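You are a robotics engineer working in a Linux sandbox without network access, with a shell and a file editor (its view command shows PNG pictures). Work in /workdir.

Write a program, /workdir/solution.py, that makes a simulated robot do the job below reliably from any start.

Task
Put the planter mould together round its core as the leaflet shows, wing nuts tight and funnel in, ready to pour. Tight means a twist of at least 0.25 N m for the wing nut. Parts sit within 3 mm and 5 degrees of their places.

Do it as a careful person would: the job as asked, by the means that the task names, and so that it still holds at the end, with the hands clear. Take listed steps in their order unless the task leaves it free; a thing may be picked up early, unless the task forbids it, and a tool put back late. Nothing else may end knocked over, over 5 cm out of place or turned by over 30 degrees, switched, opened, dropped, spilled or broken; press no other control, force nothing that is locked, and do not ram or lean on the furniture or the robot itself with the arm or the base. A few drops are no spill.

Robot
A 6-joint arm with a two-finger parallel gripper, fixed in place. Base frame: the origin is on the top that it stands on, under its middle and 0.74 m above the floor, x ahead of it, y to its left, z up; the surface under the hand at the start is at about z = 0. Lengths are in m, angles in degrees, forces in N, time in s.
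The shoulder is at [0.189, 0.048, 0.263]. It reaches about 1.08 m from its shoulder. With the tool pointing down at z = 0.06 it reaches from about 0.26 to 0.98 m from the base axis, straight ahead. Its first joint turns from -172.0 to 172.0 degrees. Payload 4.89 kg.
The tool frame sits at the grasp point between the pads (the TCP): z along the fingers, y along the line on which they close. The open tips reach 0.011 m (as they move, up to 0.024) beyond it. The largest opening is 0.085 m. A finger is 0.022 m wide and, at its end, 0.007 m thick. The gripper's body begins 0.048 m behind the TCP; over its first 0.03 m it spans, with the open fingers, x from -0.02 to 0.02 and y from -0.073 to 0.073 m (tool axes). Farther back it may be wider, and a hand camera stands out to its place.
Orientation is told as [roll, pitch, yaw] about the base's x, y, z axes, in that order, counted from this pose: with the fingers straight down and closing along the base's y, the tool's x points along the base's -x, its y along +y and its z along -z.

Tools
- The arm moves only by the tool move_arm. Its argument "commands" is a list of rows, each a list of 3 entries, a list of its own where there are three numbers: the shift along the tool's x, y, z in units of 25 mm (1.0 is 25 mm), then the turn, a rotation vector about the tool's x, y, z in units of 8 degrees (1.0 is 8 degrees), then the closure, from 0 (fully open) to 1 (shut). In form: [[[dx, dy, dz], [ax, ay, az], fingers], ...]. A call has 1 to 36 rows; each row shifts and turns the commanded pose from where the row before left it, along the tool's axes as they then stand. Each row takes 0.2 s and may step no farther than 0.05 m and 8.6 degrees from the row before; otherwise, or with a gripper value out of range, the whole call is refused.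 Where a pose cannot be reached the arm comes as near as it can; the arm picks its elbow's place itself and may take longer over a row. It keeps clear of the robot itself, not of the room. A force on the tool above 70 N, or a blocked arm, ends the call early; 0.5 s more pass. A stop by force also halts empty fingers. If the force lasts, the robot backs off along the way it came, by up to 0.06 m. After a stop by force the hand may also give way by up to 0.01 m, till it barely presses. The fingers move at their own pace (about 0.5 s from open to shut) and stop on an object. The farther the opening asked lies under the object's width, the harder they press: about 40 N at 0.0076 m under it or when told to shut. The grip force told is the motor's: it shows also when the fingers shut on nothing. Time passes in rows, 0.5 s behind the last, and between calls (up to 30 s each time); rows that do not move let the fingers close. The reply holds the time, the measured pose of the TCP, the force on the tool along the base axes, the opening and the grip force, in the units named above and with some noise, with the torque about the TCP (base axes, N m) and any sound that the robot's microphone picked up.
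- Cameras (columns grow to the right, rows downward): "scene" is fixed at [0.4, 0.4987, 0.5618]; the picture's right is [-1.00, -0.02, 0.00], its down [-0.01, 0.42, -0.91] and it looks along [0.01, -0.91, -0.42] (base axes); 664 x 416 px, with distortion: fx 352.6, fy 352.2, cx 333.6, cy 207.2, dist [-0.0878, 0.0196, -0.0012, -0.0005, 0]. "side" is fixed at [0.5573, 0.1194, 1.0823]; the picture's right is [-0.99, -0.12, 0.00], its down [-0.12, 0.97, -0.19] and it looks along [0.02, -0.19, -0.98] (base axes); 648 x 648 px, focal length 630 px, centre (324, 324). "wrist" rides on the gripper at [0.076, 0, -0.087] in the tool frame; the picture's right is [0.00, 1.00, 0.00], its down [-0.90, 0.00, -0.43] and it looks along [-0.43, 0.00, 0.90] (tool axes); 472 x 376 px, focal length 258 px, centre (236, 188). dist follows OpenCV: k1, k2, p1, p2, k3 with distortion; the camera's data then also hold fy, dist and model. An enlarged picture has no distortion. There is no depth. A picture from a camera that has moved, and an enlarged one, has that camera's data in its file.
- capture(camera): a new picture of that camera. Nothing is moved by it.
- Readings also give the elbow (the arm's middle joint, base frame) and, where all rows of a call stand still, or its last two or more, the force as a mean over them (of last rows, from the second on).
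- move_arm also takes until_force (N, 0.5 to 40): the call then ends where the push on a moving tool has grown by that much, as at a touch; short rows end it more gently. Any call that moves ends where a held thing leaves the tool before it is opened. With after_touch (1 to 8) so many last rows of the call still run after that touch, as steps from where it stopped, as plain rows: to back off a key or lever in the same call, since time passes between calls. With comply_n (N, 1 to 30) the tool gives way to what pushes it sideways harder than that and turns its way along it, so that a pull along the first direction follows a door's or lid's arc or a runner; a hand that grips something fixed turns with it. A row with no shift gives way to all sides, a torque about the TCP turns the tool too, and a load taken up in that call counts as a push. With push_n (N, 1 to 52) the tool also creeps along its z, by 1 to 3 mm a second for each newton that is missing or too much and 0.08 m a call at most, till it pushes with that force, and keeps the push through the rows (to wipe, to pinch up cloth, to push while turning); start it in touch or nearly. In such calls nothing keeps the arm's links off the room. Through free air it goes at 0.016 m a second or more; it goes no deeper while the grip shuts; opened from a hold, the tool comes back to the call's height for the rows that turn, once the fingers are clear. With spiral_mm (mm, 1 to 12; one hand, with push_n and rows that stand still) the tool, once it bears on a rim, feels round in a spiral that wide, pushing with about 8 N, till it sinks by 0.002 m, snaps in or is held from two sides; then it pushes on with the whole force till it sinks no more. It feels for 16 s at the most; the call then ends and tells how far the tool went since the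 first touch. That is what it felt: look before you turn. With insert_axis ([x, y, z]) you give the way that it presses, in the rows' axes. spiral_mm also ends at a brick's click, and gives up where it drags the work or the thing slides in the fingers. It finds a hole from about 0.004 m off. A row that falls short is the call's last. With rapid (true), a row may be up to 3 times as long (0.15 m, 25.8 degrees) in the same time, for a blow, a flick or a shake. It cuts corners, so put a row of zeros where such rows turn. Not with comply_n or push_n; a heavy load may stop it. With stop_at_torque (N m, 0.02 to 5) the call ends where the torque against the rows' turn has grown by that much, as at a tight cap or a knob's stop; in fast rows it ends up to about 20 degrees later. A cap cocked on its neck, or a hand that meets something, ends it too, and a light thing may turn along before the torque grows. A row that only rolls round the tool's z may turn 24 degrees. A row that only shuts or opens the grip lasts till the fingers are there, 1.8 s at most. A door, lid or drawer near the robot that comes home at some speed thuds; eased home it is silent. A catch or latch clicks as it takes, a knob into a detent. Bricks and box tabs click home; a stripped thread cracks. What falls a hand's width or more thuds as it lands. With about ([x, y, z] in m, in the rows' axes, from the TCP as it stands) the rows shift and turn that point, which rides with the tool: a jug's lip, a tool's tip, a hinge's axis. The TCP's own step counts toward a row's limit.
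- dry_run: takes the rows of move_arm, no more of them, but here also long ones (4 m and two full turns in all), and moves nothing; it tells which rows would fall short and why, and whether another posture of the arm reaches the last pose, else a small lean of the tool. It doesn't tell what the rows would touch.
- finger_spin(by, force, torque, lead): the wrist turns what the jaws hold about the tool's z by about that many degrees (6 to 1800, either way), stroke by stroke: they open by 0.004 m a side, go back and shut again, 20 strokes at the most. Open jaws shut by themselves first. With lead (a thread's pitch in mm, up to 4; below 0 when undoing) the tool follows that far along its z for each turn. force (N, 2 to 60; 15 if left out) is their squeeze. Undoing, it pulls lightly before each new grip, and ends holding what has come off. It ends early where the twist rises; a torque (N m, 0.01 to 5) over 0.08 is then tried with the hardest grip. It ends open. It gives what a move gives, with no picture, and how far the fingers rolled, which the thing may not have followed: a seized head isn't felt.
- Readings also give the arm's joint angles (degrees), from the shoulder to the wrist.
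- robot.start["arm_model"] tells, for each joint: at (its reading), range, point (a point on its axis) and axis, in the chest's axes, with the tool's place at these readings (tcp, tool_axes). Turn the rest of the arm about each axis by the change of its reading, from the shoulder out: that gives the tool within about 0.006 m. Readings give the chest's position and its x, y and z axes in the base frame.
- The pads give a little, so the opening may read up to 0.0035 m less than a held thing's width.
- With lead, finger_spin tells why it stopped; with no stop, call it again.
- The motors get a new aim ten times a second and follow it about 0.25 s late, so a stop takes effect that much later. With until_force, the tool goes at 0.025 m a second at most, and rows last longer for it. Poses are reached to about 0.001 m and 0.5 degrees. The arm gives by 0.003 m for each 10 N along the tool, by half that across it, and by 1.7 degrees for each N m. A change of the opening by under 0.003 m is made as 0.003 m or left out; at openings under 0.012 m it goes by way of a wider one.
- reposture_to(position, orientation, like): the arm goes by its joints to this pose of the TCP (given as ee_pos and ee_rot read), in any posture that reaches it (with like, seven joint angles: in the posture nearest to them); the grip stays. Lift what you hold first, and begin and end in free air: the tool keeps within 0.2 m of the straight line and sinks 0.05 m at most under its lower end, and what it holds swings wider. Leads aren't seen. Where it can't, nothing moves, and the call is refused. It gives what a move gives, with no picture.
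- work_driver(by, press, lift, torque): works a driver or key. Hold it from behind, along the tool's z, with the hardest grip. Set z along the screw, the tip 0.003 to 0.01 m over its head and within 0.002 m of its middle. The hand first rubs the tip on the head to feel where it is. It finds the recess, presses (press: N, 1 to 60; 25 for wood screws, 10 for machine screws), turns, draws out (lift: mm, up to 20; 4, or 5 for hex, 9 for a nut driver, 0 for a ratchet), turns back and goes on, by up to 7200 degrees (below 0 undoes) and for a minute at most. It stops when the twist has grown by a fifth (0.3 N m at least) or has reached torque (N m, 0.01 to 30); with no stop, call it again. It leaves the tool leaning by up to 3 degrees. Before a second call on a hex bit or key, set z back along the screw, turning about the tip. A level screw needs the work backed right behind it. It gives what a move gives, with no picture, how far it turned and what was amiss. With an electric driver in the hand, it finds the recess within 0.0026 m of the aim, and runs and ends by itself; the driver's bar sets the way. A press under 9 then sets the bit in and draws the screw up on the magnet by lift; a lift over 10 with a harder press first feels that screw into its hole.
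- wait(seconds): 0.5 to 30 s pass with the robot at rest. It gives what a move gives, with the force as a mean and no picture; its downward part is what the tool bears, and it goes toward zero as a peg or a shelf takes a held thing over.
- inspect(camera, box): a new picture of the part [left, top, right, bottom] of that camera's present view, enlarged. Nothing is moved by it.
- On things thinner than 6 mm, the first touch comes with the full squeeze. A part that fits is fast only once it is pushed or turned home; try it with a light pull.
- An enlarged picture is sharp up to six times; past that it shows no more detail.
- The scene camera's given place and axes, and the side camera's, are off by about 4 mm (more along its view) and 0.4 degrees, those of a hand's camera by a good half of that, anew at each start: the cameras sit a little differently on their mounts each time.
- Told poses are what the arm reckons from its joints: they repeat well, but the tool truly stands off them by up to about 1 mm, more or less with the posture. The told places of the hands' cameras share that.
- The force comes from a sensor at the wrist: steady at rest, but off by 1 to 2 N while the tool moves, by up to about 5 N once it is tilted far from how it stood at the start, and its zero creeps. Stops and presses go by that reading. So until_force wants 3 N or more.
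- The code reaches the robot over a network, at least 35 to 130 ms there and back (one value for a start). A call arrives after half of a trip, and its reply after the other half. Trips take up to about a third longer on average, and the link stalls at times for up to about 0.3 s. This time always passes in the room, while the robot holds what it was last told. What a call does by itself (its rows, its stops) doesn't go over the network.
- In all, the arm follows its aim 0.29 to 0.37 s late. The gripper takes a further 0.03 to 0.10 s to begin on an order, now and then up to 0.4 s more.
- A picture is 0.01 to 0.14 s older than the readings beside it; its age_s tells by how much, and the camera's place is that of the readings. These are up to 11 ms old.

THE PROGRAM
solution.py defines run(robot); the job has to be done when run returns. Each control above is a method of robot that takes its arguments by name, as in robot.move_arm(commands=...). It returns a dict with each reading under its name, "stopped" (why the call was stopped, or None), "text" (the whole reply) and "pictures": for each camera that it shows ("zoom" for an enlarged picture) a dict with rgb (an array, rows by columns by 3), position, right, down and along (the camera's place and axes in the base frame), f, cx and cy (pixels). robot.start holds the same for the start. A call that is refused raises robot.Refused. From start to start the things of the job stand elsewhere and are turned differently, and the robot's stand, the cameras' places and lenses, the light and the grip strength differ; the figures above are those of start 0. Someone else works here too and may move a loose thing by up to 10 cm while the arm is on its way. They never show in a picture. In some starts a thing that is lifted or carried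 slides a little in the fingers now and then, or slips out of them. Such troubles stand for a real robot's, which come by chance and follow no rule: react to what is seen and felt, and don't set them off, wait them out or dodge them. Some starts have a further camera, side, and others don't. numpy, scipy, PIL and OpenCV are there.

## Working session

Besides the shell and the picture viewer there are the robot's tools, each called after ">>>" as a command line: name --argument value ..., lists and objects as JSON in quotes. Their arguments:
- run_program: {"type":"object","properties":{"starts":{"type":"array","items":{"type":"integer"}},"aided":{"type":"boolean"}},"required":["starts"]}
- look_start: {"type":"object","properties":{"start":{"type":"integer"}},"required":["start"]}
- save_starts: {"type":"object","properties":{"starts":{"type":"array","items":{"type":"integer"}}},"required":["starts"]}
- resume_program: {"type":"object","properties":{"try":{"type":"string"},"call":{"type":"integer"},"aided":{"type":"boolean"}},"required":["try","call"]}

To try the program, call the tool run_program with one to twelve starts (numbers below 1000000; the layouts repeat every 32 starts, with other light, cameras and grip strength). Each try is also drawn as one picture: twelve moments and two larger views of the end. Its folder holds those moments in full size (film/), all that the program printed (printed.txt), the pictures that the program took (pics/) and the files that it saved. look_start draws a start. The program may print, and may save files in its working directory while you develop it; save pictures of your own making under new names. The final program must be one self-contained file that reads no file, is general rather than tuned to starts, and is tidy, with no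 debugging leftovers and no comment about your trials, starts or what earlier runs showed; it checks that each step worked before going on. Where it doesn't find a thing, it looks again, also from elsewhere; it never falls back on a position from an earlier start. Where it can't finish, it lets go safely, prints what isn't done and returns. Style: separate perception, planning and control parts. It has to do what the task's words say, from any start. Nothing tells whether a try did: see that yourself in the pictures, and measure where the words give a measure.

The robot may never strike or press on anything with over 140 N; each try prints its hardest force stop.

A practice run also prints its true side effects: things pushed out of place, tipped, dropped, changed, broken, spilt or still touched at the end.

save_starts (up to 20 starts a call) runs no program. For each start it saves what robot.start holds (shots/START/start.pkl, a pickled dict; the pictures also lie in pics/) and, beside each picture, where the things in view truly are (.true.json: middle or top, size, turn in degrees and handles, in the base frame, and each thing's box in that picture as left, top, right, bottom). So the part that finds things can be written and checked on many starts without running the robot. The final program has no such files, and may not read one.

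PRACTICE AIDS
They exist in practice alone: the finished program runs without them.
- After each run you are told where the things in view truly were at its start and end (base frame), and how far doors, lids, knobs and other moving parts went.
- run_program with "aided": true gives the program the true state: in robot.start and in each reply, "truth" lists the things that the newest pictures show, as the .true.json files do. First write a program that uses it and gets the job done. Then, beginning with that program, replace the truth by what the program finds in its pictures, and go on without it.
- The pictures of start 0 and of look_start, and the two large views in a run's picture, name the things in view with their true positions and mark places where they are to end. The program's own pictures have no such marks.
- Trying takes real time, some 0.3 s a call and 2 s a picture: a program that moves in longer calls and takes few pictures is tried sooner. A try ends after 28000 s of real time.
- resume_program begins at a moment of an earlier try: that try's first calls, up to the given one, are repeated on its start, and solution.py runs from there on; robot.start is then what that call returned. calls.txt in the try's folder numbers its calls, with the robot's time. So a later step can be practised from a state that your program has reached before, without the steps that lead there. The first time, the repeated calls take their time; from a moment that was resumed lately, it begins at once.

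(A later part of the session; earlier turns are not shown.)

```bash
cd /workdir; cat src/a_geometry.py src/b_parts.py
```

```text
import itertools
from functools import cached_property, lru_cache

import cv2
import numpy as np
from scipy.ndimage import uniform_filter
from scipy.sparse.csgraph import dijkstra
from scipy.spatial import cKDTree
from scipy.spatial.transform import Rotation

MM = 1e-3
UP = np.array([0.0, 0.0, 1.0])


# ======================================================================================
# Geometry: rigid transforms and triangle meshes
# ======================================================================================

def unit(v):
    return v / np.maximum(np.linalg.norm(v, axis=-1, keepdims=True), 1e-12)


def cross(a, b):
    return np.array([a[1] * b[2] - a[2] * b[1], a[2] * b[0] - a[0] * b[2], a[0] * b[1] - a[1] * b[0]])


def frame(rot=None, pos=(0.0, 0.0, 0.0)):
    T = np.eye(4)
    if rot is not None:
        T[:3, :3] = rot
    T[:3, 3] = pos
    return T


def shift(x=0.0, y=0.0, z=0.0):
    return frame(pos=(x, y, z))


def turn(axis, degrees):
    c, s = np.cos(np.radians(degrees)), np.sin(np.radians(degrees))
    i, j = {"x": (1, 2), "y": (2, 0), "z": (0, 1)}[axis]
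    T = np.eye(4)
    T[i, i], T[i, j], T[j, i], T[j, j] = c, -s, s, c
    return T


def twist(x):
    """The transform with shift x[:3] and rotation vector x[3:6]."""
    return frame(cv2.Rodrigues(np.asarray(x[3:6], float))[0], x[:3])


def inverse(T):
    return np.linalg.inv(T)


def apply(T, points):
    return points @ T[:3, :3].T + T[:3, 3]


def nudged(T, x):
    """T shifted by x[:3] and turned by x[3:6] about its own origin, in the outer axes."""
    return frame(twist(x)[:3, :3] @ T[:3, :3], T[:3, 3] + x[:3])


def rotation_vector(rot):
    return Rotation.from_matrix(rot[:3, :3]).as_rotvec()


def gap(A, B):
    """Distance (m) and angle (degrees) between two poses."""
    cosine = (np.trace(A[:3, :3].T @ B[:3, :3]) - 1) / 2
    return np.linalg.norm(A[:3, 3] - B[:3, 3]), np.degrees(np.arccos(np.clip(cosine, -1, 1)))


def angle_between(a, b):
    return np.degrees(np.arccos(np.clip(unit(a) @ unit(b), -1, 1)))


def swung(T, a, b):
    """T turned about its own origin by the least turn that takes direction a to direction b."""
    return nudged(T, np.r_[0, 0, 0, unit(cross(a, b)) * np.radians(angle_between(a, b))])


def heading(v):
    return np.degrees(np.arctan2(v[1], v[0]))


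def wrap(degrees, period=360.0):
    return (degrees + period / 2) % period - period / 2


def distinct(poses, distance, degrees, most):
    """The first few poses that lie some way or some angle apart."""
    chosen = []
    for pose in poses:
        if len(chosen) < most and all(max(np.divide(gap(pose, other), (distance, degrees))) > 1 for other in chosen):
            chosen.append(pose)
    return chosen


def straight(start, end, step=0.03, degrees=7.0):
    """Evenly spaced poses along the straight way from start (left out) to end."""
    distance, angle = gap(start, end)
    count = max(1, int(np.ceil(max(distance / step, angle / degrees))))
    x = np.r_[end[:3, 3] - start[:3, 3], rotation_vector(end @ inverse(start))]
    return [nudged(start, x * k / count) for k in range(1, count + 1)]


class Mesh:
    """Closed triangle surfaces, with the edges that can show in a picture."""

    def __init__(self, solids):
        vertices, faces, count = [], [], 0
        for v, f in solids:
            _, first, index = np.unique(np.round(v, 7) + 0.0, axis=0, return_index=True, return_inverse=True)
            f = first[index.ravel()][f]
            f = f[(f[:, 0] != f[:, 1]) & (f[:, 1] != f[:, 2]) & (f[:, 0] != f[:, 2])]
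            if np.sum(v[f[:, 0]] * np.cross(v[f[:, 1]], v[f[:, 2]])) < 0:
                f = f[:, ::-1]
            vertices.append(v)
            faces.append(f + count)
            count += len(v)
        self.vertices, self.faces = np.vstack(vertices), np.vstack(faces)
        self.triangles = self.vertices[self.faces]
        a, b, c = self.triangles.transpose(1, 0, 2)
        self.normals, self.area = unit(np.cross(b - a, c - a) * 1e6), np.linalg.norm(np.cross(b - a, c - a), axis=1).sum() / 2
        pairs = np.sort(self.faces[:, [[0, 1], [1, 2], [2, 0]]].reshape(-1, 2), axis=1)
        order = np.lexsort(pairs.T)
        twin = np.flatnonzero(np.all(pairs[order[1:]] == pairs[order[:-1]], axis=1))
        self.edges = pairs[order[twin]]
        self.sides = np.stack([order[twin], order[twin + 1]], axis=1) // 3
        self.crease = np.sum(self.normals[self.sides[:, 0]] * self.normals[self.sides[:, 1]], axis=1) < 0.9

    def facing(self, eye):
        return np.sum(self.normals * (eye - self.triangles[:, 0]), axis=1) > 0

    def encloses(self, points):
        """Whether each point lies inside, as the solid angle that the surface takes up round it tells."""
        a, b, c = unit(self.triangles - points[:, None, None]).transpose(2, 0, 1, 3)
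        angles = np.arctan2(np.sum(a * np.cross(b, c), axis=2), 1 + np.sum(a * b + b * c + c * a, axis=2))
        return angles.sum(axis=1) > np.pi

    def hides(self, eye, points):
        """Whether the mesh lies between the eye and each point (both in the mesh's frame)."""
        a, b, c = (self.triangles[self.facing(eye)] - eye).transpose(1, 0, 2)
        rays = points - eye
        rays = (rays - unit(rays) * 0.4 * MM).astype(np.float32)
        hit = np.ones((len(rays), len(a)), bool)
        for p, q in ((a, b), (b, c), (c, a)):
            hit &= rays @ unit(np.cross(p, q) * 1e6).T.astype(np.float32) < -2e-7
        normal = unit(np.cross(b - a, c - a) * 1e6)
        hit &= rays @ normal.T.astype(np.float32) < np.sum(normal * a, axis=1)
        return hit.any(axis=1)


def sweep(sections, closed):
    """The solid through a series of outlines (sections x corners x 3), as a ring or with capped ends."""
    m, n = sections.shape[:2]
    i, j = np.meshgrid(np.arange(m if closed else m - 1), np.arange(n), indexing="ij")
    a, b, c, d = i * n + j, i * n + (j + 1) % n, (i + 1) % m * n + (j + 1) % n, (i + 1) % m * n + j
    faces = [np.stack(f, axis=-1).reshape(-1, 3) for f in ((a, b, c), (a, c, d))]
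    if not closed:
        fan = np.array([(0, k + 1, k) for k in range(1, n - 1)])
        faces += [fan, fan[:, ::-1] + (m - 1) * n]
    return sections.reshape(-1, 3), np.vstack(faces)


def lathe(profile, steps, at=(0.0, 0.0), phase=0.0):
    """The solid of revolution of a closed (radius, height) outline given in mm."""
    r, z = np.array(profile, float).T
    angle = np.radians(phase) + np.arange(steps)[:, None] * 2 * np.pi / steps
    return sweep(np.stack([at[0] + r * np.cos(angle), at[1] + r * np.sin(angle), z + 0 * angle], axis=-1) * MM, True)


def slab(outline, low, high):
    """The prism over a convex (x, y) outline, in mm."""
    return sweep(np.array([[(x, y, z) for x, y in outline] for z in (low, high)], float) * MM, False)


def rectangle(half_x, half_y):
    return [(half_x, half_y), (-half_x, half_y), (-half_x, -half_y), (half_x, -half_y)]


def moved(solid, T):
    return apply(T, solid[0]), solid[1]


# ======================================================================================
# The parts of the mould and the hand (dimensions in mm, origins at the bottom)
# ======================================================================================

def plate_solids(steps):
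    rings = [((110, 75), 0), ((110, 75), 20), ((51.1, 51.1), 20), ((50.9, 50.9), 17)]
    body = sweep(np.array([[(x, y, z) for x, y in rectangle(*half)] for half, z in rings]) * MM, False)
    stud = [(0, 20), (8, 20), (8, 107.2), (4, 107.2), (4, 130), (3, 132.7), (0, 132.7)]
    return [body] + [lathe(stud, steps // 2, at=(x, 0)) for x in (-80, 80)]


def foot_solids(steps):
    rib = sweep(np.array([[(x, -3, 8), (x, 3, 8), (x, 0, 11)] for x in (26, 47)]) * MM, False)
    return [slab(rectangle(50, 50), 0, 7.9),
            lathe([(46.8, 8), (49.9, 8), (49.9, 12), (48.3, 12), (46.8, 10.4)], steps),
            lathe([(0, 8), (27.2, 8), (27.2, 20.5), (25.6, 22), (0, 22)], 8),
            lathe([(0, 22), (5, 22), (5, 31.5), (3.5, 33), (0, 33)], steps // 2)] + [
        moved(rib, turn("z", angle)) for angle in (0, 90, 180, 270)]


def core_solids(steps):
    return [lathe([(0, 0), (19, 0), (16.2, 37), (13.5, 40), (6, 40), (6, 59), (5, 60), (0, 60)], steps)]


def side_solids(steps):
    """A quarter of the wall; the mould's axis lies SIDE_RADIUS behind its origin."""
    sections = []
    for share, end in [(-1, True)] + [(s, False) for s in np.linspace(-1, 1, steps // 4 + 1)] + [(1, True)]:
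        corners = []
        for radius, z in [(27.6, 0), (46, 0), (46, 48), (42, 48), (42, 64), (40, 66), (27.6, 66)]:
            angle = share * (np.pi / 4 - (0.2 if end else 3.4) / radius)
            if radius < 30:
                radius *= np.cos(np.pi / 8) / np.cos(abs(angle) - np.pi / 8)
            corners.append((radius * np.cos(angle) - SIDE_RADIUS, radius * np.sin(angle), max(z, 3.2 * end)))
        sections.append(corners)
    return [sweep(np.array(sections) * MM, False)]


def collar_solids(steps):
    return [lathe([(44.1, 0), (48, 0), (48, 34), (44.1, 34), (42.6, 32.5), (42.6, 1.5)], steps)]


def bar_solids(steps):
    def with_hole(x, radius, left, right):
        angle = np.arange(steps // 2) * 4 * np.pi / steps
        way = np.stack([np.cos(angle), np.sin(angle)], axis=1)
        border = way / np.abs(way).max(axis=1, keepdims=True)
        border = np.stack([np.interp(border[:, 0], [-1, 1], [left, right]), 16.85 * border[:, 1]], axis=1)
        hole, mouth = way * radius + (x, 0), way * (radius + 1.5) + (x, 0)
        rings = [(border, 0), (border, 13.85), (mouth, 13.85), (hole, 12.4), (hole, 1.5), (mouth, 0)]
        return np.stack([np.c_[ring, np.full(len(ring), z)] for ring, z in rings], axis=1) * MM

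    thirds = [(-80, 4.5, -97.85, -40), (0, 7.7, -40, 40), (80, 4.5, 40, 97.85)]
    solids = [sweep(with_hole(*third), True) for third in thirds]
    vertices = np.vstack([v for v, _ in solids])
    faces = np.vstack([f + k * len(solids[0][0]) for k, (_, f) in enumerate(solids)])
    seam = np.all(np.isclose(np.abs(vertices[faces][..., 0]), 40 * MM), axis=1) & (np.ptp(vertices[faces][..., 0], axis=1) < MM)
    return [(vertices, faces[~seam])]


def nut_solids(steps):
    outline = [(7, 2.4), (20.2, 7.2), (21, 9), (21, 19.6), (19.9, 21.8), (16.7, 23), (11.9, 21.9), (7, 11)]
    wing = moved(slab(outline, -1.9, 1.9), turn("x", 90))
    hub = lathe([(5.3, 0), (9.5, 0), (8.1, 13), (4.7, 13), (4.1, 1.2)], steps // 2)
    return [hub, wing, moved(wing, turn("z", 180))]


def funnel_solids(steps):
    return [lathe([(4.7, 0), (6.3, 0), (7.3, 1), (7.3, 13.5), (10.7, 13.5), (26, 36), (26, 48), (24, 48), (24, 36.7),
                   (4.7, 13.7)], steps)]


def leaflet_solids(_):
    return [sweep(np.array([[(x, 0, 0), (x, 153.5, 265), (x, 193, 0)] for x in (-210, 210)]) * MM, False)]


def surface_points(mesh, spacing):
    """Points that cover a mesh, about one in each cube of the given size."""
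    points = []
    for a, b, c in mesh.triangles:
        u, v = (np.linspace(0, 1, int(1.5 * np.linalg.norm(edge) / spacing) + 2) for edge in (b - a, c - b))
        points.append((a + u[:, None, None] * (b - a + v[None, :, None] * (c - b))).reshape(-1, 3))
    points = np.vstack([mesh.vertices] + points)
    return points[np.unique(np.floor(points / spacing), axis=0, return_index=True)[1]]


class Kind:
    """A kind of part: its shape, its colour, the ways it can lie (upright first), its symmetry and how many there are."""

    def __init__(self, name, colour, solids, tilts, period, reversible=False, count=1):
        self.name, self.colour, self.period, self.reversible, self.count = name, colour, period, reversible, count
        self.mesh, self.rough = Mesh(solids(64)), Mesh(solids(16))
        self.centre = (self.mesh.vertices.min(axis=0) + self.mesh.vertices.max(axis=0)) / 2
        self.radius = np.linalg.norm(self.mesh.vertices - self.centre, axis=1).max()
        self.points = surface_points(Mesh(solids(32)), np.interp(self.radius, [0.1, 0.14, 0.27], [3, 6, 8]) * MM)
        self.rests = []
        for tilt in tilts:
            centre = apply(tilt, self.centre)
            self.rests.append(shift(-centre[0], -centre[1], -apply(tilt, self.mesh.vertices)[:, 2].min()) @ tilt)

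    @cached_property
    def bulk(self):
        """Points spread through the part's material."""
        points = np.random.default_rng(0).uniform(self.mesh.vertices.min(axis=0), self.mesh.vertices.max(axis=0), (900, 3))
        return points[self.rough.encloses(points)][:100]

    def lying(self, rest, x, y, yaw):
        return shift(x, y) @ turn("z", yaw) @ self.rests[rest]

    def right_way_up(self, pose):
        flipped = self.reversible and pose[2, 2] < 0
        return pose @ shift(z=2 * self.centre[2]) @ INVERTED if flipped else pose

    def alike(self, pose, other, degrees=20):
        """Whether the part has nearly the same attitude in two poses."""
        if self.period == 0:
            return angle_between(pose[:3, 2], other[:3, 2]) < degrees
        return any(gap(pose, other @ turn("z", yaw))[1] < degrees for yaw in range(0, 360, self.period))

    def span(self, rest):
        """After how many degrees of yaw the part looks the same again as it lies; 0 if it always does."""
        return self.period if abs(self.rests[rest][2, 2]) > 0.999 else 360


SIDE_RADIUS = 33.0
UPRIGHT, INVERTED = np.eye(4), turn("x", 180)
PLATE = Kind("plate", "grey", plate_solids, [UPRIGHT], 180)
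FOOT = Kind("foot piece", "blue", foot_solids, [UPRIGHT], 90)
CORE = Kind("core", "grey", core_solids, [UPRIGHT, turn("x", 94.3)], 0)
SIDE = Kind("side piece", "teal", side_solids,
            [UPRIGHT, turn("y", -90), *(turn("y", 90) @ turn("z", roll) for roll in (-11.2, 11.2)), INVERTED], 360, count=4)
COLLAR = Kind("collar", "orange", collar_solids, [UPRIGHT, turn("x", 90)], 0, reversible=True)
BAR = Kind("clamp bar", "wood", bar_solids, [UPRIGHT, turn("x", 90)], 180, reversible=True)
NUT = Kind("wing nut", "brass", nut_solids,
           [UPRIGHT, *(turn("x", 96.6) @ turn("z", roll) for roll in (0, -14.5, 14.5))], 180, count=2)
FUNNEL = Kind("funnel", "yellow", funnel_solids, [UPRIGHT, turn("x", 62.6), INVERTED], 0)
KINDS = [PLATE, FOOT, CORE, SIDE, COLLAR, BAR, NUT, FUNNEL]
LEAFLET = Kind("leaflet", "grey", leaflet_solids, [UPRIGHT], 360)
PLINTH = Mesh([slab([(152, 133), (-115, 133), (-115, -217), (152, -217)], 66, 103)])

FULL_OPENING, PAD_HALF = 0.0853, 0.011


def finger_reach(opening):
    """How far the finger tips stand beyond the TCP at an opening."""
    return np.sqrt(0.0572 ** 2 - (opening / 2 - 0.0053) ** 2) - 0.0325


@lru_cache(maxsize=64)
def hand_boxes(opening):
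    """The hand as boxes in the tool frame: (lowest corners, highest corners). The first two are the fingers."""
    y, tip = opening / 2 / MM, finger_reach(opening) / MM
    paired = [((-11, y, tip - 38), (11, y + 7.2, tip)),
              ((-14, y + 6, tip - 38), (14, y + 14, tip - 30)),
              ((-20, y + 1, tip - 56), (20, y + 31, tip - 38)),
              ((-20, 0, -94), (20, 62 + 0.27 * y, tip - 56))]
    boxes = []
    for (x0, y0, z0), (x1, y1, z1) in paired:
        boxes += [((x0, y0, z0), (x1, y1, z1)), ((x0, -y1, z0), (x1, -y0, z1))]
    boxes += [((-20, -35, -90), (20, 35, -48)), ((-38, -38, -135), (38, 38, -84)), ((-57, -19, -114), (-35, 19, -72)),
              ((38, -7, -125), (70, 7, -96)), ((64, -16, -114), (97, 16, -74))]
    return np.array(boxes).transpose(1, 0, 2) * MM


def box_corners(low, high):
    pick = np.array(list(itertools.product((0, 1), repeat=3)))
    return low[:, None] + pick * (high - low)[:, None]
```

```bash
cd /workdir; cat src/d_kinematics.py src/e1_space.py
```

```text
# ======================================================================================
# Planning: the arm's kinematics
# ======================================================================================

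TOOL_DOWN = frame(np.diag([-1.0, 1.0, -1.0]))


class Kinematics:
    """Closed-form model of the six-joint arm in its elbow-up posture; angles in degrees."""

    FOLDED = 160.5

    def __init__(self, start):
        model, used = start["arm_model"], [0, 1, 3, 4, 5, 6]
        point, axis = np.array(model["point"])[used], np.array(model["axis"])[used]
        self.limits = np.array(model["range"])[used]
        self.base = point[0] + start["chest position"]
        flat = point - np.outer(point @ axis[1], axis[1])
        self.upper, self.fore = np.linalg.norm(flat[2] - flat[1]), np.linalg.norm(flat[3] - flat[2])
        self.aside = (point[5] - point[0]) @ axis[1]
        self.link = (point[4] - point[5]) @ axis[4]
        self.tool = (model["tcp"] - point[4]) @ axis[5]

    @staticmethod
    def _plane(azimuth):
        c, s = np.cos(azimuth), np.sin(azimuth)
        return np.array([c, s, 0.0]), np.array([-s, c, 0.0])

    @staticmethod
    def swing(shoulder):
        """How far the first joint may turn either way before the arm meets the pole behind it."""
        return (np.interp(shoulder, [21, 27, 33, 38, 43, 50, 55], [-106, -108.5, -112, -114.5, -118, -127, -148]),
                np.interp(shoulder, [-30, -14, -12, -3, 4], [60, 74, 81, 105, 121]))

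    def chain(self, q):
        """The tool pose, and the arm's links as capsules: (starts, ends, radii)."""
        q1, q2, q3, q4, q5, q6 = np.radians(q)
        ahead, left = self._plane(q1)
        elbow = self.base + self.upper * (ahead * np.sin(q2) + UP * np.cos(q2))
        wrist = elbow + self.fore * (ahead * np.sin(q2 + q3) + UP * np.cos(q2 + q3))
        pitch = q2 + q3 - q4
        out, down = ahead * np.cos(pitch) - UP * np.sin(pitch), -ahead * np.sin(pitch) - UP * np.cos(pitch)
        knuckle = wrist + self.aside * left
        centre = knuckle + self.link * out
        z = down * np.sin(q5) + left * np.cos(q5)
        x = -out * np.cos(q6) - cross(z, out) * np.sin(q6)
        pose = frame(np.stack([x, cross(z, x), z], axis=1), centre + self.tool * z)
        links = [(self.base - 0.15 * UP, self.base, 0.07),
                 (self.base, self.base + 0.15 * left, 0.07),
                 (self.base + 0.138 * left, elbow + 0.138 * left, 0.06),
                 (elbow + 0.15 * left, elbow, 0.065),
                 (elbow, wrist, 0.05),
                 (wrist - 0.02 * left, knuckle, 0.046),
                 (knuckle - 0.025 * out, centre, 0.046),
                 (centre - 0.025 * z, centre + 0.13 * z, 0.044)]
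        return pose, tuple(np.array(column) for column in zip(*links))

    def solve(self, pose, margin=3.0, bend=12.0):
        """Joint angles for a tool pose; None where it is out of reach or near a joint's end."""
        x, z = pose[:3, 0], pose[:3, 2]
        centre = pose[:3, 3] - self.tool * z - self.base
        radius = np.hypot(centre[0], centre[1])
        if radius < 1.15 * self.aside:
            return None
        q1 = np.arctan2(centre[1], centre[0]) - np.arcsin(self.aside / radius)
        ahead, left = self._plane(q1)
        if abs(z @ left) > 0.93:
            return None
        pitch = np.arctan2(-z @ ahead, -z[2])
        out = ahead * np.cos(pitch) - UP * np.sin(pitch)
        far, high = centre @ ahead - self.link * np.cos(pitch), centre[2] + self.link * np.sin(pitch)
        cosine = (far ** 2 + high ** 2 - self.upper ** 2 - self.fore ** 2) / (2 * self.upper * self.fore)
        if not np.cos(np.radians(self.FOLDED - bend / 4)) < cosine < np.cos(np.radians(bend)):
            return None
        q3 = np.arccos(cosine)
        q2 = np.arctan2(far, high) - np.arctan2(self.fore * np.sin(q3), self.upper + self.fore * cosine)
        q = np.degrees([q1, q2, q3, q2 + q3 - pitch, np.arccos(z @ left), np.arctan2(-x @ cross(z, out), -x @ out)])
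        inside = np.all(q > self.limits[:, 0] + margin) and np.all(q < self.limits[:, 1] - margin)
        return q if inside else None


# ======================================================================================
# Planning: free space and routes
# ======================================================================================

PLINTH_POINTS = surface_points(PLINTH, 12 * MM)
PLINTH_EDGES = np.vstack([np.linspace(*ends, 100) for ends in PLINTH.vertices[PLINTH.edges[PLINTH.crease]]])
POLE, POLE_RADIUS = np.array([-0.08, -0.17, 0.0]), 0.06


def distance_to_links(points, starts, ends, radii):
    """The least distance between some points and some capsules."""
    along = ends - starts
    lengths = np.sum(along * along, axis=1, keepdims=True)
    ahead = along @ points.T - np.sum(along * starts, axis=1, keepdims=True)
    share = np.clip(ahead / lengths, 0, 1)
    squares = np.einsum("ij,ij->i", points, points) - 2 * starts @ points.T + share * (share * lengths - 2 * ahead)
    return np.min(np.sqrt(np.maximum(squares.min(axis=1) + np.sum(starts * starts, axis=1), 0)) - radii)


def distances_to_hand(points, opening):
    """For each box of the hand, its distance from the nearest of some points given in the tool frame."""
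    low, high = hand_boxes(opening)[..., None]
    outside = np.maximum(np.abs(np.ascontiguousarray(points.T) - (low + high) / 2) - (high - low) / 2, 0)
    return np.sqrt(np.min(np.einsum("ijk,ijk->ik", outside, outside), axis=1, initial=1.0))


class Space:
    """What stands round the arm: a cloud of points, the table top, and the wall as (normal, offset)."""

    AMPLE, ELBOW_ROOM = 0.03, np.array([20, 20, 20, 18, 18, 6]) * MM

    def __init__(self, kinematics, clouds, wall):
        self.kinematics, self.wall = kinematics, wall
        self.cloud = np.vstack([PLINTH_POINTS, PLINTH_EDGES, *clouds])
        self.tree = cKDTree(self.cloud)
        things = np.vstack(clouds + [np.array([[9.0, 0.0, 0.0]])])
        self.sparse = things[np.unique(np.floor(things / 0.015), axis=0, return_index=True)[1]]

    def room(self, joints, opening, load=None):
        """The free room round the fingers, and round the rest of the hand, the arm and a load (tool-frame points)."""
        tool, links = self.kinematics.chain(joints)
        near = self.cloud[self.tree.query_ball_point(apply(tool, np.array([0.01, 0, -0.06])), 0.125)]
        corners = apply(tool, box_corners(*hand_boxes(opening)))
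        hand = np.minimum(distances_to_hand(apply(inverse(tool), near), opening), corners[..., 2].min(axis=1))
        normal, offset = self.wall
        starts, ends, radii = (column[2:] for column in links)
        rest = [self.AMPLE, hand[2:].min(), offset - (corners @ normal).max(),
                distance_to_links(self.sparse, starts, ends, radii + self.ELBOW_ROOM),
                distance_to_links(PLINTH_POINTS, starts, ends, radii + 0.003),
                distance_to_links(POLE[None], starts[2:3] * (1, 1, 0), ends[2:3] * (1, 1, 0), 0.09),
                np.min(np.minimum(starts[:, 2], ends[:, 2]) - radii) - 0.01,
                np.min(offset - np.maximum(starts @ normal, ends @ normal) - radii) - 0.01,
                distance_to_links(corners.reshape(-1, 3), *(column[:5] for column in links)) - 0.005,
                distance_to_links(np.array([starts[-1], ends[-1]]), *(column[:4] for column in links)) - 0.055]
        low, high = self.kinematics.swing(joints[1])
        outer = np.vstack([corners.reshape(-1, 3), ends[-3:]])
        rest += [(1 + min(joints[0] - low, high - joints[0])) * 5 * MM,
                 np.linalg.norm((outer - POLE)[:, :2], axis=1).min() - POLE_RADIUS]
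        if load is not None:
            points = apply(tool, load)
            rest += [self.tree.query(points, distance_upper_bound=self.AMPLE)[0].min(), points[:, 2].min()]
        return min(hand[:2].min(), self.AMPLE), min(rest)

    def admits(self, pose, opening, margin):
        joints = self.kinematics.solve(pose)
        return joints is not None and min(self.room(joints, opening)) > margin


class Router:
    """Finds a short free way for the hand, and what it carries, through poses above the way's two ends."""

    LEVELS, CRUISE = (0.0, 0.03, 0.06, 0.09, 0.13, 0.18, 0.25, 0.35), 0.08

    def __init__(self, space, opening, load=None):
        self.space, self.kinematics, self.opening, self.load = space, space.kinematics, opening, load
        self.outline = np.vstack([*box_corners(*hand_boxes(opening)), *([] if load is None else [load])])

    def route(self, start, end):
        """The way's legs, each a list of poses, one a row; None if there is no way."""
        nodes = [self.kinematics.solve(pose, margin=0, bend=0) for pose in (start, end)]
        if nodes[0] is None or nodes[1] is None:
            return None
        self.ends = [(pose[:3, 3], self._room(joints)) for pose, joints in zip((start, end), nodes)]
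        nodes = np.array(nodes + [joints for pose in (start, end) for joints in self._above(pose)])
        poses = np.array([self.kinematics.chain(joints)[0] for joints in nodes])
        steps = poses[:, None, :3, 3] - poses[:, :3, 3]
        lengths = np.linalg.norm(steps, axis=2) / 0.046 + np.linalg.norm(nodes[:, None] - nodes, axis=2) / 25 + 4
        high = np.array([apply(pose, self.outline)[:, 2].min() >= self.CRUISE for pose in poses])
        steep = np.linalg.norm(steps[..., :2], axis=2) < 0.03 + np.abs(steps[..., 2])
        lengths *= steep | (high & high[:, None])
        ways = itertools.chain((self._shortest(nodes, lengths.copy(), margin) for margin in (0.018, 0.008, 0.003)),
                               (self._explore(nodes, margin) for margin in (0.01, 0.003)))
        way = next(filter(None, ways), None)
        return way and [self._rows(a, b) for a, b in zip(way, way[1:])]

    def _above(self, pose):
        """Joint angles for the pose raised, set upright, and drawn toward the middle of the arm's reach."""
        upright = swung(pose, pose[:3, 2], -UP)
        out = (pose[:3, 3] - self.kinematics.base) * (1, 1, 0)
        for level, share, turned in itertools.product(self.LEVELS, (0, 0.15, 0.4, 1), (pose, upright)):
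            joints = self.kinematics.solve(shift(*(share * (unit(out) * 0.5 - out) + level * UP)) @ turned, 1.0, 8.0)
            if joints is not None and (turned is pose or gap(pose, upright)[1] > 3):
                low, high = self.kinematics.swing(joints[1])
                yield np.r_[np.clip(joints[0], low + 6, high - 6), joints[1:]]

    def _shortest(self, nodes, lengths, margin):
        """Takes the shortest way and checks it, striking out what is blocked and shunning its like, till one is free."""
        free = set()
        for _ in range(150):
            before, way = dijkstra(lengths, indices=1, return_predecessors=True)[1], [0]
            while before[way[-1]] >= 0:
                way.append(before[way[-1]])
            if way[-1] != 1:
                return None
            for a, b in [(a, a) for a in way[1:-1]] + list(zip(way, way[1:])):
                if (a, b) not in free and not self._leg_is_free(nodes[a], nodes[b], margin):
                    lengths[[a, b]] *= 1.0 + 0.2 * (np.array([[a], [b]]) > 1) if a != b else 0
                    lengths[a, b] = lengths[b, a] = 0
                    lengths[:, [a, b]] = lengths[[a, b]].T
                    break
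                free.add((a, b))
            else:
                return list(nodes[way])
        return None

    def _explore(self, nodes, margin):
        """Grows trees of free legs from the way's two ends, toward random postures, till they meet."""
        random, trees = np.random.default_rng(0), ([[nodes[0]]], [[nodes[1]]])
        for side in (0, 1) * 200:
            aim = np.clip(random.choice(nodes) + random.normal(0, 12, 6), nodes.min(axis=0), nodes.max(axis=0))
            branch = min(trees[side], key=lambda way: self._length(way[-1], aim))
            tip = branch[-1] + (aim - branch[-1]) * min(1.0, 12 / self._length(branch[-1], aim))
            if self._leg_is_free(branch[-1], tip, margin):
                trees[side].append(branch + [tip])
                facing = min(trees[1 - side], key=lambda way: self._length(way[-1], tip))
                if self._leg_is_free(tip, facing[-1], margin):
                    return self._shortened((branch + [tip] + facing[::-1])[::-1 if side else 1], margin)
        return None

    def _shortened(self, way, margin):
        if len(way) < 3:
            return way
        ahead = next((k for k in range(len(way) - 1, 1, -1) if self._leg_is_free(way[0], way[k], margin)), 1)
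        return way[:1] + self._shortened(way[ahead:], margin)

    @staticmethod
    def _length(a, b):
        """Roughly how many centimetres the hand goes between two postures."""
        return np.abs(b - a) @ (0.8, 0.8, 0.6, 0.4, 0.3, 0.12) + 1e-9

    def _room(self, joints):
        return min(self.space.room(joints, self.opening, self.load))

    def _leg_is_free(self, a, b, margin):
        count = 1 + int(self._length(a, b))
        for k in sorted(range(1, count + 1), key=lambda k: -(k & -k)):
            joints = a + (b - a) * k / count
            place = self.kinematics.chain(joints)[0][:3, 3]
            near_ends = [room - 0.3 * abs(room) - 0.5 * MM + 0.25 * np.linalg.norm((place - at) * (1, 1, 0.1))
                         for at, room in self.ends]
            if self._room(joints) < min(margin, *near_ends):
                return False
        return True

    def _rows(self, a, b):
        count = 1
        while True:
            shares = np.arange(count + 1) / count
            shares -= 0.08 * np.sin(2 * np.pi * shares)
            poses = [self.kinematics.chain(a + (b - a) * share)[0] for share in shares]
            excess = max(np.max(np.divide(gap(p, q), (0.046, 8.0))) for p, q in zip(poses, poses[1:]))
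            if excess <= 1:
                return poses[1:]
            count = max(count + 1, int(count * excess))
```

```bash
cd /workdir; cat src/e2_grasps.py src/e3_seats.py
```

```text
# ======================================================================================
# Planning: grasps, and the transfers that bring a part to its place
# ======================================================================================

class Pinch:
    """Where the pads may take a part (mm): the middle, the line of closing, the width there, how far the
    tips go past the middle, the play when open, the most slant against the part's axis, a cost, and how far
    below the middle the part has a ledge."""

    def __init__(self, middle, across, width, depth, play, slant=180, cost=0, ledge=np.inf):
        self.middle, self.across = np.array(middle, float) * MM, np.array(across, float)
        self.width, self.depth, self.opening = width * MM, depth * MM, min((width + play) * MM, FULL_OPENING)
        self.slant, self.cost, self.ledge = slant, cost, ledge * MM


def directions(count, first=0.0, full=180.0):
    return [turn("z", first + k * full / count)[:3, 0] for k in range(count)]


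PINCHES = {
    FOOT: [Pinch((0, 0, 18), way, 50.3, 6, 14, ledge=7) for way in directions(4, 22.5)],
    CORE: [Pinch((0, 0, 51), way, 12, 8, 20) for way in directions(12)]
    + [Pinch((0, 0, 26), way, 35, 9, 20, cost=25) for way in directions(12)] + [Pinch((0, 0, 30), UP, 60, 4, 14, cost=60)],
    SIDE: [Pinch((-0.5, 0, 60.5), (1, 0, 0), 19, 5, 12, slant=2),
           Pinch((-0.5, 0, 57), (1, 0, 0), 20, 8, 20, slant=40, cost=25, ledge=9),
           Pinch((-0.5, 0, 38), (0, 1, 0), 64.8, 8, 18, cost=30),
           Pinch((-0.5, 0, 16), (0, 1, 0), 64.8, 8, 18, cost=60),
           Pinch((0, 0, 33), (0, 0, 1), 66, 7, 14, cost=60)]
    + [Pinch((-2.7, 15 * side, 57), (0.924, 0.383 * side, 0), 16.6, 8, 22, slant=55, cost=25, ledge=9) for side in (1, -1)],
    COLLAR: [Pinch(44.6 * way + 28 * UP, way, 6.9, 6.5, 16, slant=55) for way in directions(24, full=360)],
    BAR: [Pinch((x, 0, 8), (0, 1, 0), 33.7, 5.5, 20, cost=abs(x) / 2) for x in (0, 25, -25, 50, -50)],
    NUT: [Pinch((0, 0, 14.5), turn("y", angle)[:3, 0], 42, 8, 14, cost=4 * abs(angle)) for angle in (0, -12, 12)]
    + [Pinch((0, 0, 7), (0, 1, 0), 17.8, 4.5, 14, slant=30, cost=40)],
    FUNNEL: [Pinch((0, 0, 41), way, 52, 8, 18) for way in directions(12)]
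    + [Pinch((0, 0, 5), way, 14.6, 4, 16, cost=40) for way in directions(6)],
}


class Grasp:
    """A pinch and the tool's pose in the part's frame."""

    def __init__(self, kind, pinch, tool):
        self.kind, self.pinch, self.tool = kind, pinch, tool
        self.slant = np.degrees(np.arccos(np.clip(-tool[2, 2], -1, 1)))

    @property
    def load(self):
        return apply(inverse(self.tool), self.kind.points[::3])

    @cached_property
    def fits(self):
        """Whether the hand, open and shut, keeps clear of the part that it takes."""
        points = apply(inverse(self.tool), self.kind.points)
        wide, shut = (distances_to_hand(points, w) for w in (self.pinch.opening, self.pinch.width))
        return wide.min() > 2.5 * MM and shut[2:].min() > 4 * MM


def grasps_of(part):
    """The ways to take a part as it lies: from above or tilted about the line of closing, which is level or, for
    a stray part, may slope with it. Close to the ground or a ledge, a tilted hand takes it with its pads' lower corners.
    """
    kind, pose, local, ground, grasps = part.kind, part.pose, inverse(part.pose), part.points[:, 2].min(), []
    for pinch, sloping in itertools.product(PINCHES[kind], range(1 + part.stray)):
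        across, middle = pose[:3, :3] @ pinch.across, apply(pose, pinch.middle)
        slope = 90 - angle_between(across, UP)
        if not (3 < abs(slope) < 50 if sloping else abs(slope) < 18.6):
            continue
        above = frame(pos=middle) @ turn("z", heading(across) - 90) @ turn("x", slope * sloping) @ TOOL_DOWN
        height = min(middle[2] - ground, pinch.ledge if pose[2, 2] > 0.8 else np.inf) - 1.6 * MM
        for tilt in range(-60, 61, 2 if kind is NUT else 5):
            c, s = np.cos(np.radians(tilt)), abs(np.sin(np.radians(tilt))) + 1e-9
            depth = min(pinch.depth, max((height - PAD_HALF * s) / c, 0.9 * height / (s + c)))
            inside = min(PAD_HALF, (height - depth * c + 1e-9) / s)
            tool = above @ turn("y", tilt) @ shift(np.sign(tilt) * (PAD_HALF - inside), 0, depth - finger_reach(pinch.width))
            if min(depth, inside) > 3.3 * MM:
                grasps += [Grasp(kind, pinch, local @ tool @ turn("z", roll)) for roll in (0, 180)]
    return [grasp for grasp in grasps if grasp.slant <= grasp.pinch.slant]


def backed_off(tool, distance):
    return tool @ shift(z=-distance)


class Stop:
    """A pose for a part to be taken from or put in: how far above it the part is clear of everything,
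    how far the tool may be tilted there, and the ways to take the part from there."""

    def __init__(self, pose, entry=0.0, tilt=65, cost=0.0, grasps=None):
        self.pose, self.entry, self.tilt, self.cost, self.grasps = pose, entry, tilt, cost, grasps


class Planner:
    """Finds a grasp that suits both where a part lies and where it is to go, by way of the table if need be."""

    APPROACH, HOVER, EFFORT = 0.055, 0.008, 6000
    STEADY_RESTS = {CORE: [0, 1], SIDE: [0, 1, 2, 3], NUT: [0, 1], FUNNEL: [1, 2]}

    def __init__(self, space, part, goals, spots, shunned=(), unfit=()):
        """Shunned are tool poses that have failed to take the part; unfit are pinches that have failed to seat it."""
        self.space, self.goals, self.shunned, self.unfit = space, goals, list(shunned), unfit
        self.start = Stop(part.pose, entry=0.017, grasps=grasps_of(part))
        self.stages, self.ratings, self.onward, self.effort = [], {}, {}, 0
        for rest in self.STEADY_RESTS.get(part.kind, [0]):
            grasps = grasps_of(Part(part.kind, part.kind.rests[rest]))
            self.stages += [Stop(part.kind.lying(rest, x, y, yaw), cost=8 * rank + 10 * rest, grasps=grasps)
                            for rank, (x, y) in enumerate(spots) for yaw in range(0, 360, 30)]

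    def first_transfer(self):
        """(grasp, stop) for the first of as few transfers as may be; None if there is no way."""
        for count in (1, 2, 3):
            for _ in range(4):
                found = self._transfer(self.start, count, choices=10)
                if found is None:
                    break
                grasp, stop = found
                lifted, hovering = (shift(z=s.entry + self.HOVER) @ s.pose @ grasp.tool for s in (self.start, stop))
                if Router(self.space, grasp.pinch.width, grasp.load).route(lifted, hovering):
                    return found
                self.shunned.append(self.start.pose @ grasp.tool)
        return None

    def _leads_on(self, stage, count):
        if (stage, count) not in self.onward:
            self.onward[stage, count] = count == 0 or self._transfer(stage, count, choices=1) is not None
        return self.onward[stage, count]

    def _transfer(self, start, count, choices):
        """The best of the first few pairs of grasp and stop from which the goal is reached in count transfers."""
        grasps, stops = start.grasps, self.goals if count == 1 else self.stages
        if not grasps or not stops:
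            return None
        tools = np.array([grasp.tool for grasp in grasps])
        picks, places = start.pose @ tools, np.array([stop.pose for stop in stops])[:, None] @ tools
        costs = self._awkwardness(picks, start.tilt) + self._awkwardness(places, np.array([[stop.tilt] for stop in stops]))
        costs += [grasp.pinch.cost for grasp in grasps] + np.array([[stop.cost] for stop in stops])
        costs += np.random.default_rng(0).random(costs.shape)
        for tool in self.shunned:
            costs += [60 * (gap(pick, tool)[1] < 20) for pick in picks]
        found = [(np.inf, None)]
        for j, i in zip(*np.unravel_index(np.argsort(costs, axis=None), costs.shape)):
            if costs[j, i] >= min(cost for cost, _ in found) or len(found) > choices:
                break
            if self.onward.get((stops[j], count - 1), True) and self.ratings.get((grasps[i], stops[j]), True):
                taking = self._rating(grasps[i], start)
                putting = taking and self._rating(grasps[i], stops[j])
                if putting and self._leads_on(stops[j], count - 1):
                    swing = 0.04 * abs(taking[1][5] - putting[1][5])
                    found.append((costs[j, i] + taking[0] + putting[0] + swing, (grasps[i], stops[j])))
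        return min(found, key=lambda entry: entry[0])[1]

    @staticmethod
    def _awkwardness(tools, most_tilt):
        """The cost of tool poses for being tilted, the more so with the camera on the lower side."""
        share = np.degrees(np.arccos(np.clip(-tools[..., 2, 2], -1, 1))) / most_tilt
        return np.where(share > 1, np.inf, 65 * share * (1 + share) + 40 * np.maximum(-tools[..., 2, 0], 0) ** 2)

    def _rating(self, grasp, stop):
        if (grasp, stop) not in self.ratings:
            self.ratings[grasp, stop] = self._rate(grasp, stop)
        return self.ratings[grasp, stop]

    def _rate(self, grasp, stop):
        """A penalty for being cramped or stretched, and the joint angles; None if the hand cannot get there."""
        tool, opening = stop.pose @ grasp.tool, grasp.pinch.opening
        heights = apply(tool, box_corners(*hand_boxes(opening)))[..., 2]
        if heights[:2].min() < 1.0 * MM or heights[2:].min() < 4 * MM or (stop.grasps is None and grasp.pinch in self.unfit):
            return None
        poses = [tool, shift(z=stop.entry + self.HOVER) @ tool, backed_off(tool, 0.02), backed_off(tool, self.APPROACH)]
        solutions = list(itertools.takewhile(lambda joints: joints is not None,
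                                             (self.space.kinematics.solve(pose, margin=6.0) for pose in poses)))
        if len(solutions) < len(poses) or self.effort > self.EFFORT:
            return None
        self.effort += 1
        least = 1.0
        for joints, width in [(solutions[0], grasp.pinch.width)] + [(joints, opening) for joints in solutions]:
            fingers, rest = self.space.room(joints, width)
            if fingers < 0.9 * MM or rest < 4 * MM:
                return None
            least = min(least, rest)
        stretch = max(0.0, 30 - min(joints[2] for joints in solutions))
        return (1500 * max(0.0, 0.02 - least) + stretch, solutions[0]) if grasp.fits else None


# ======================================================================================
# Planning: the leaflet's steps, places to look from and places to set a part down
# ======================================================================================

class Seat:
    """A part's place in the plate's frame (mm), and the height above which the part is clear of the mould."""

    def __init__(self, kind, x, height, entry, yaw=0):
        self.kind, self.entry = kind, (entry - height) * MM
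        self.pose = turn("z", yaw) @ shift(x * MM, 0, height * MM)

    def goals(self, plate):
        """All poses in which the part fills this seat."""
        step, tilt = (15, 110) if self.kind is NUT else (self.kind.period or 15, 65)
        return [Stop(plate.pose @ self.pose @ turn("z", yaw), self.entry, tilt) for yaw in range(0, 360, step)]


def leaflet_steps():
    return [Seat(FOOT, 0, 17, 20),
            Seat(CORE, 0, 39, 50),
            *(Seat(SIDE, SIDE_RADIUS, 25, 99, yaw) for yaw in (45, 135, 225, 315)),
            Seat(COLLAR, 0, 73, 99),
            Seat(BAR, 0, 107.2, 133),
            *(Seat(NUT, x, 128.2, 133) for x in (-80, 80)),
            Seat(FUNNEL, 0, 107.6, 121)]


def outlook(base, azimuth):
    """A high pose from which the camera sees a wide sector of the table."""
    return shift(*base[:2]) @ turn("z", azimuth) @ shift(0.37, 0, 0.54) @ turn("y", 4) @ TOOL_DOWN


def viewpoints(space, mount, target, distance, now, rolls=range(-165, 180, 30), used=(), size=0.09):
    """Free tool poses that show a target of some size beside the fingers; best are those that are upright, near by and not used yet."""
    kinematics, found = space.kinematics, []
    for roll, lean, aside in itertools.product(rolls, (0, -20, 20, -35, 35), (0, -20, 20)):
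        tool = turn("z", heading(target - kinematics.base)) @ turn("y", lean) @ turn("x", aside) @ turn("z", roll) @ TOOL_DOWN
        camera = tool @ mount
        sight = unit(camera[:3, 2] - 0.2 * camera[:3, 1])
        place = target - camera[:3, 3] - distance * sight
        tool = shift(*place[:2], max(place[2], 0.15)) @ tool
        joints = kinematics.solve(tool, margin=6.0)
        if joints is not None:
            line = target - np.linspace(size, distance - 0.05, 12)[:, None] * sight
            cost = angle_between(sight, -UP) + 0.5 * np.hypot(lean, aside) + 0.06 * np.abs(joints - now).sum()
            cost += 40 * sum(angle_between(eye - target, -sight) < 16 for eye in used)
            cost += 100 * np.clip(2 - space.tree.query(line)[0].min() / 0.012, 0, 1)
            cost += 100 * (distance_to_links(line, *(column[:5] for column in kinematics.chain(joints)[1])) < 0.02)
            found.append((cost, tool, joints))
    for _, tool, joints in sorted(found, key=lambda entry: entry[0]):
        if min(space.room(joints, FULL_OPENING)) > 0.02:
            yield tool


def shove_of(space, part, floor):
    """The two ends of a stroke with which the shut fingers push a hemmed-in part into the open; or None."""
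    points, height, table, strokes = part.points, part.centre[2] + 2 * MM, floor.inside(0.05), []
    tall = space.cloud[space.cloud[:, 2] > points[:, 2].min() + 0.011]
    obstacles, footprints = cKDTree(tall), cKDTree(tall[:, :2])
    for way in directions(24, full=360):
        for length in 0.01 * np.arange(1, 7):
            goal = part.centre + length * way
            if obstacles.query(points[::3] + length * way)[0].min() < 2.5 * MM or not floor.at(table, goal[None]):
                break
            off_reach = max(0.0, abs(np.linalg.norm((goal - space.kinematics.base)[:2]) - 0.6) - 0.22)
            strokes.append((min(footprints.query(goal[:2])[0], 0.12) + 0.5 * length - off_reach, heading(way), length))
    for _, way, length in sorted(strokes, reverse=True):
        track = shift(*part.centre[:2], height) @ turn("z", way)
        x, y, z = apply(inverse(track), points).T
        contact = np.min(x, initial=0, where=(np.abs(y) < 0.015) & (z > -2 * MM))
        for lean, yaw in itertools.product((0, 20, -20, 35, -35), range(0, 360, 30)):
            hand = turn("z", yaw) @ turn("y", lean) @ TOOL_DOWN @ shift(z=-finger_reach(0))
            start, end = (track @ shift(contact + along) @ hand for along in (-0.017, length - 0.008))
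            poses = [start, *straight(start, end, 0.015)]
            if distances_to_hand(apply(inverse(start), points), 0).min() > 2 * MM and all(
                    space.admits(shift(z=lift) @ pose, 0, 2.5 * MM) for lift in (0, 0.025, 0.05) for pose in poses):
                return start, end
    return None


def free_spots(floor, space, part, used):
    """A few places on the table to set a part down: far from everything, and open to the hand from many sides."""
    free = floor.inside(0.06) & ~widened(~floor.bare & ~floor.near(part.centre, part.kind.radius + 0.015), 0.02 / floor.CELL)
    spots, base, (normal, offset) = floor.cells[::8, ::8][free[::8, ::8]], space.kinematics.base, space.wall
    spots = spots[np.abs(np.linalg.norm((spots - base)[:, :2], axis=1) - 0.55) < 0.2]
    room = np.minimum(cKDTree(space.cloud[:, :2]).query(spots[:, :2])[0], offset - spots @ normal)
    rated, chosen = [], []
    for spot, free_round in zip(spots, room):
        above = shift(*spot[:2], 0.07) @ turn("z", heading(spot - base))
        if free_round > max(0.055, part.kind.radius + 0.02) and space.admits(above @ TOOL_DOWN, 0.05, 0.015):
            sides = sum(space.admits(above @ turn(axis, lean) @ TOOL_DOWN, 0.05, 0.015) for axis in "xy" for lean in (-45, 45))
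            rated.append((min(free_round, 0.14) + 0.02 * sides - 0.08 * np.linalg.norm(spot - part.centre), spot[:2]))
    for _, spot in sorted(rated, key=lambda entry: -entry[0]):
        if all(np.linalg.norm(spot - other) > 0.1 for other in chosen + used):
            chosen.append(spot)
    return chosen[:4]
```

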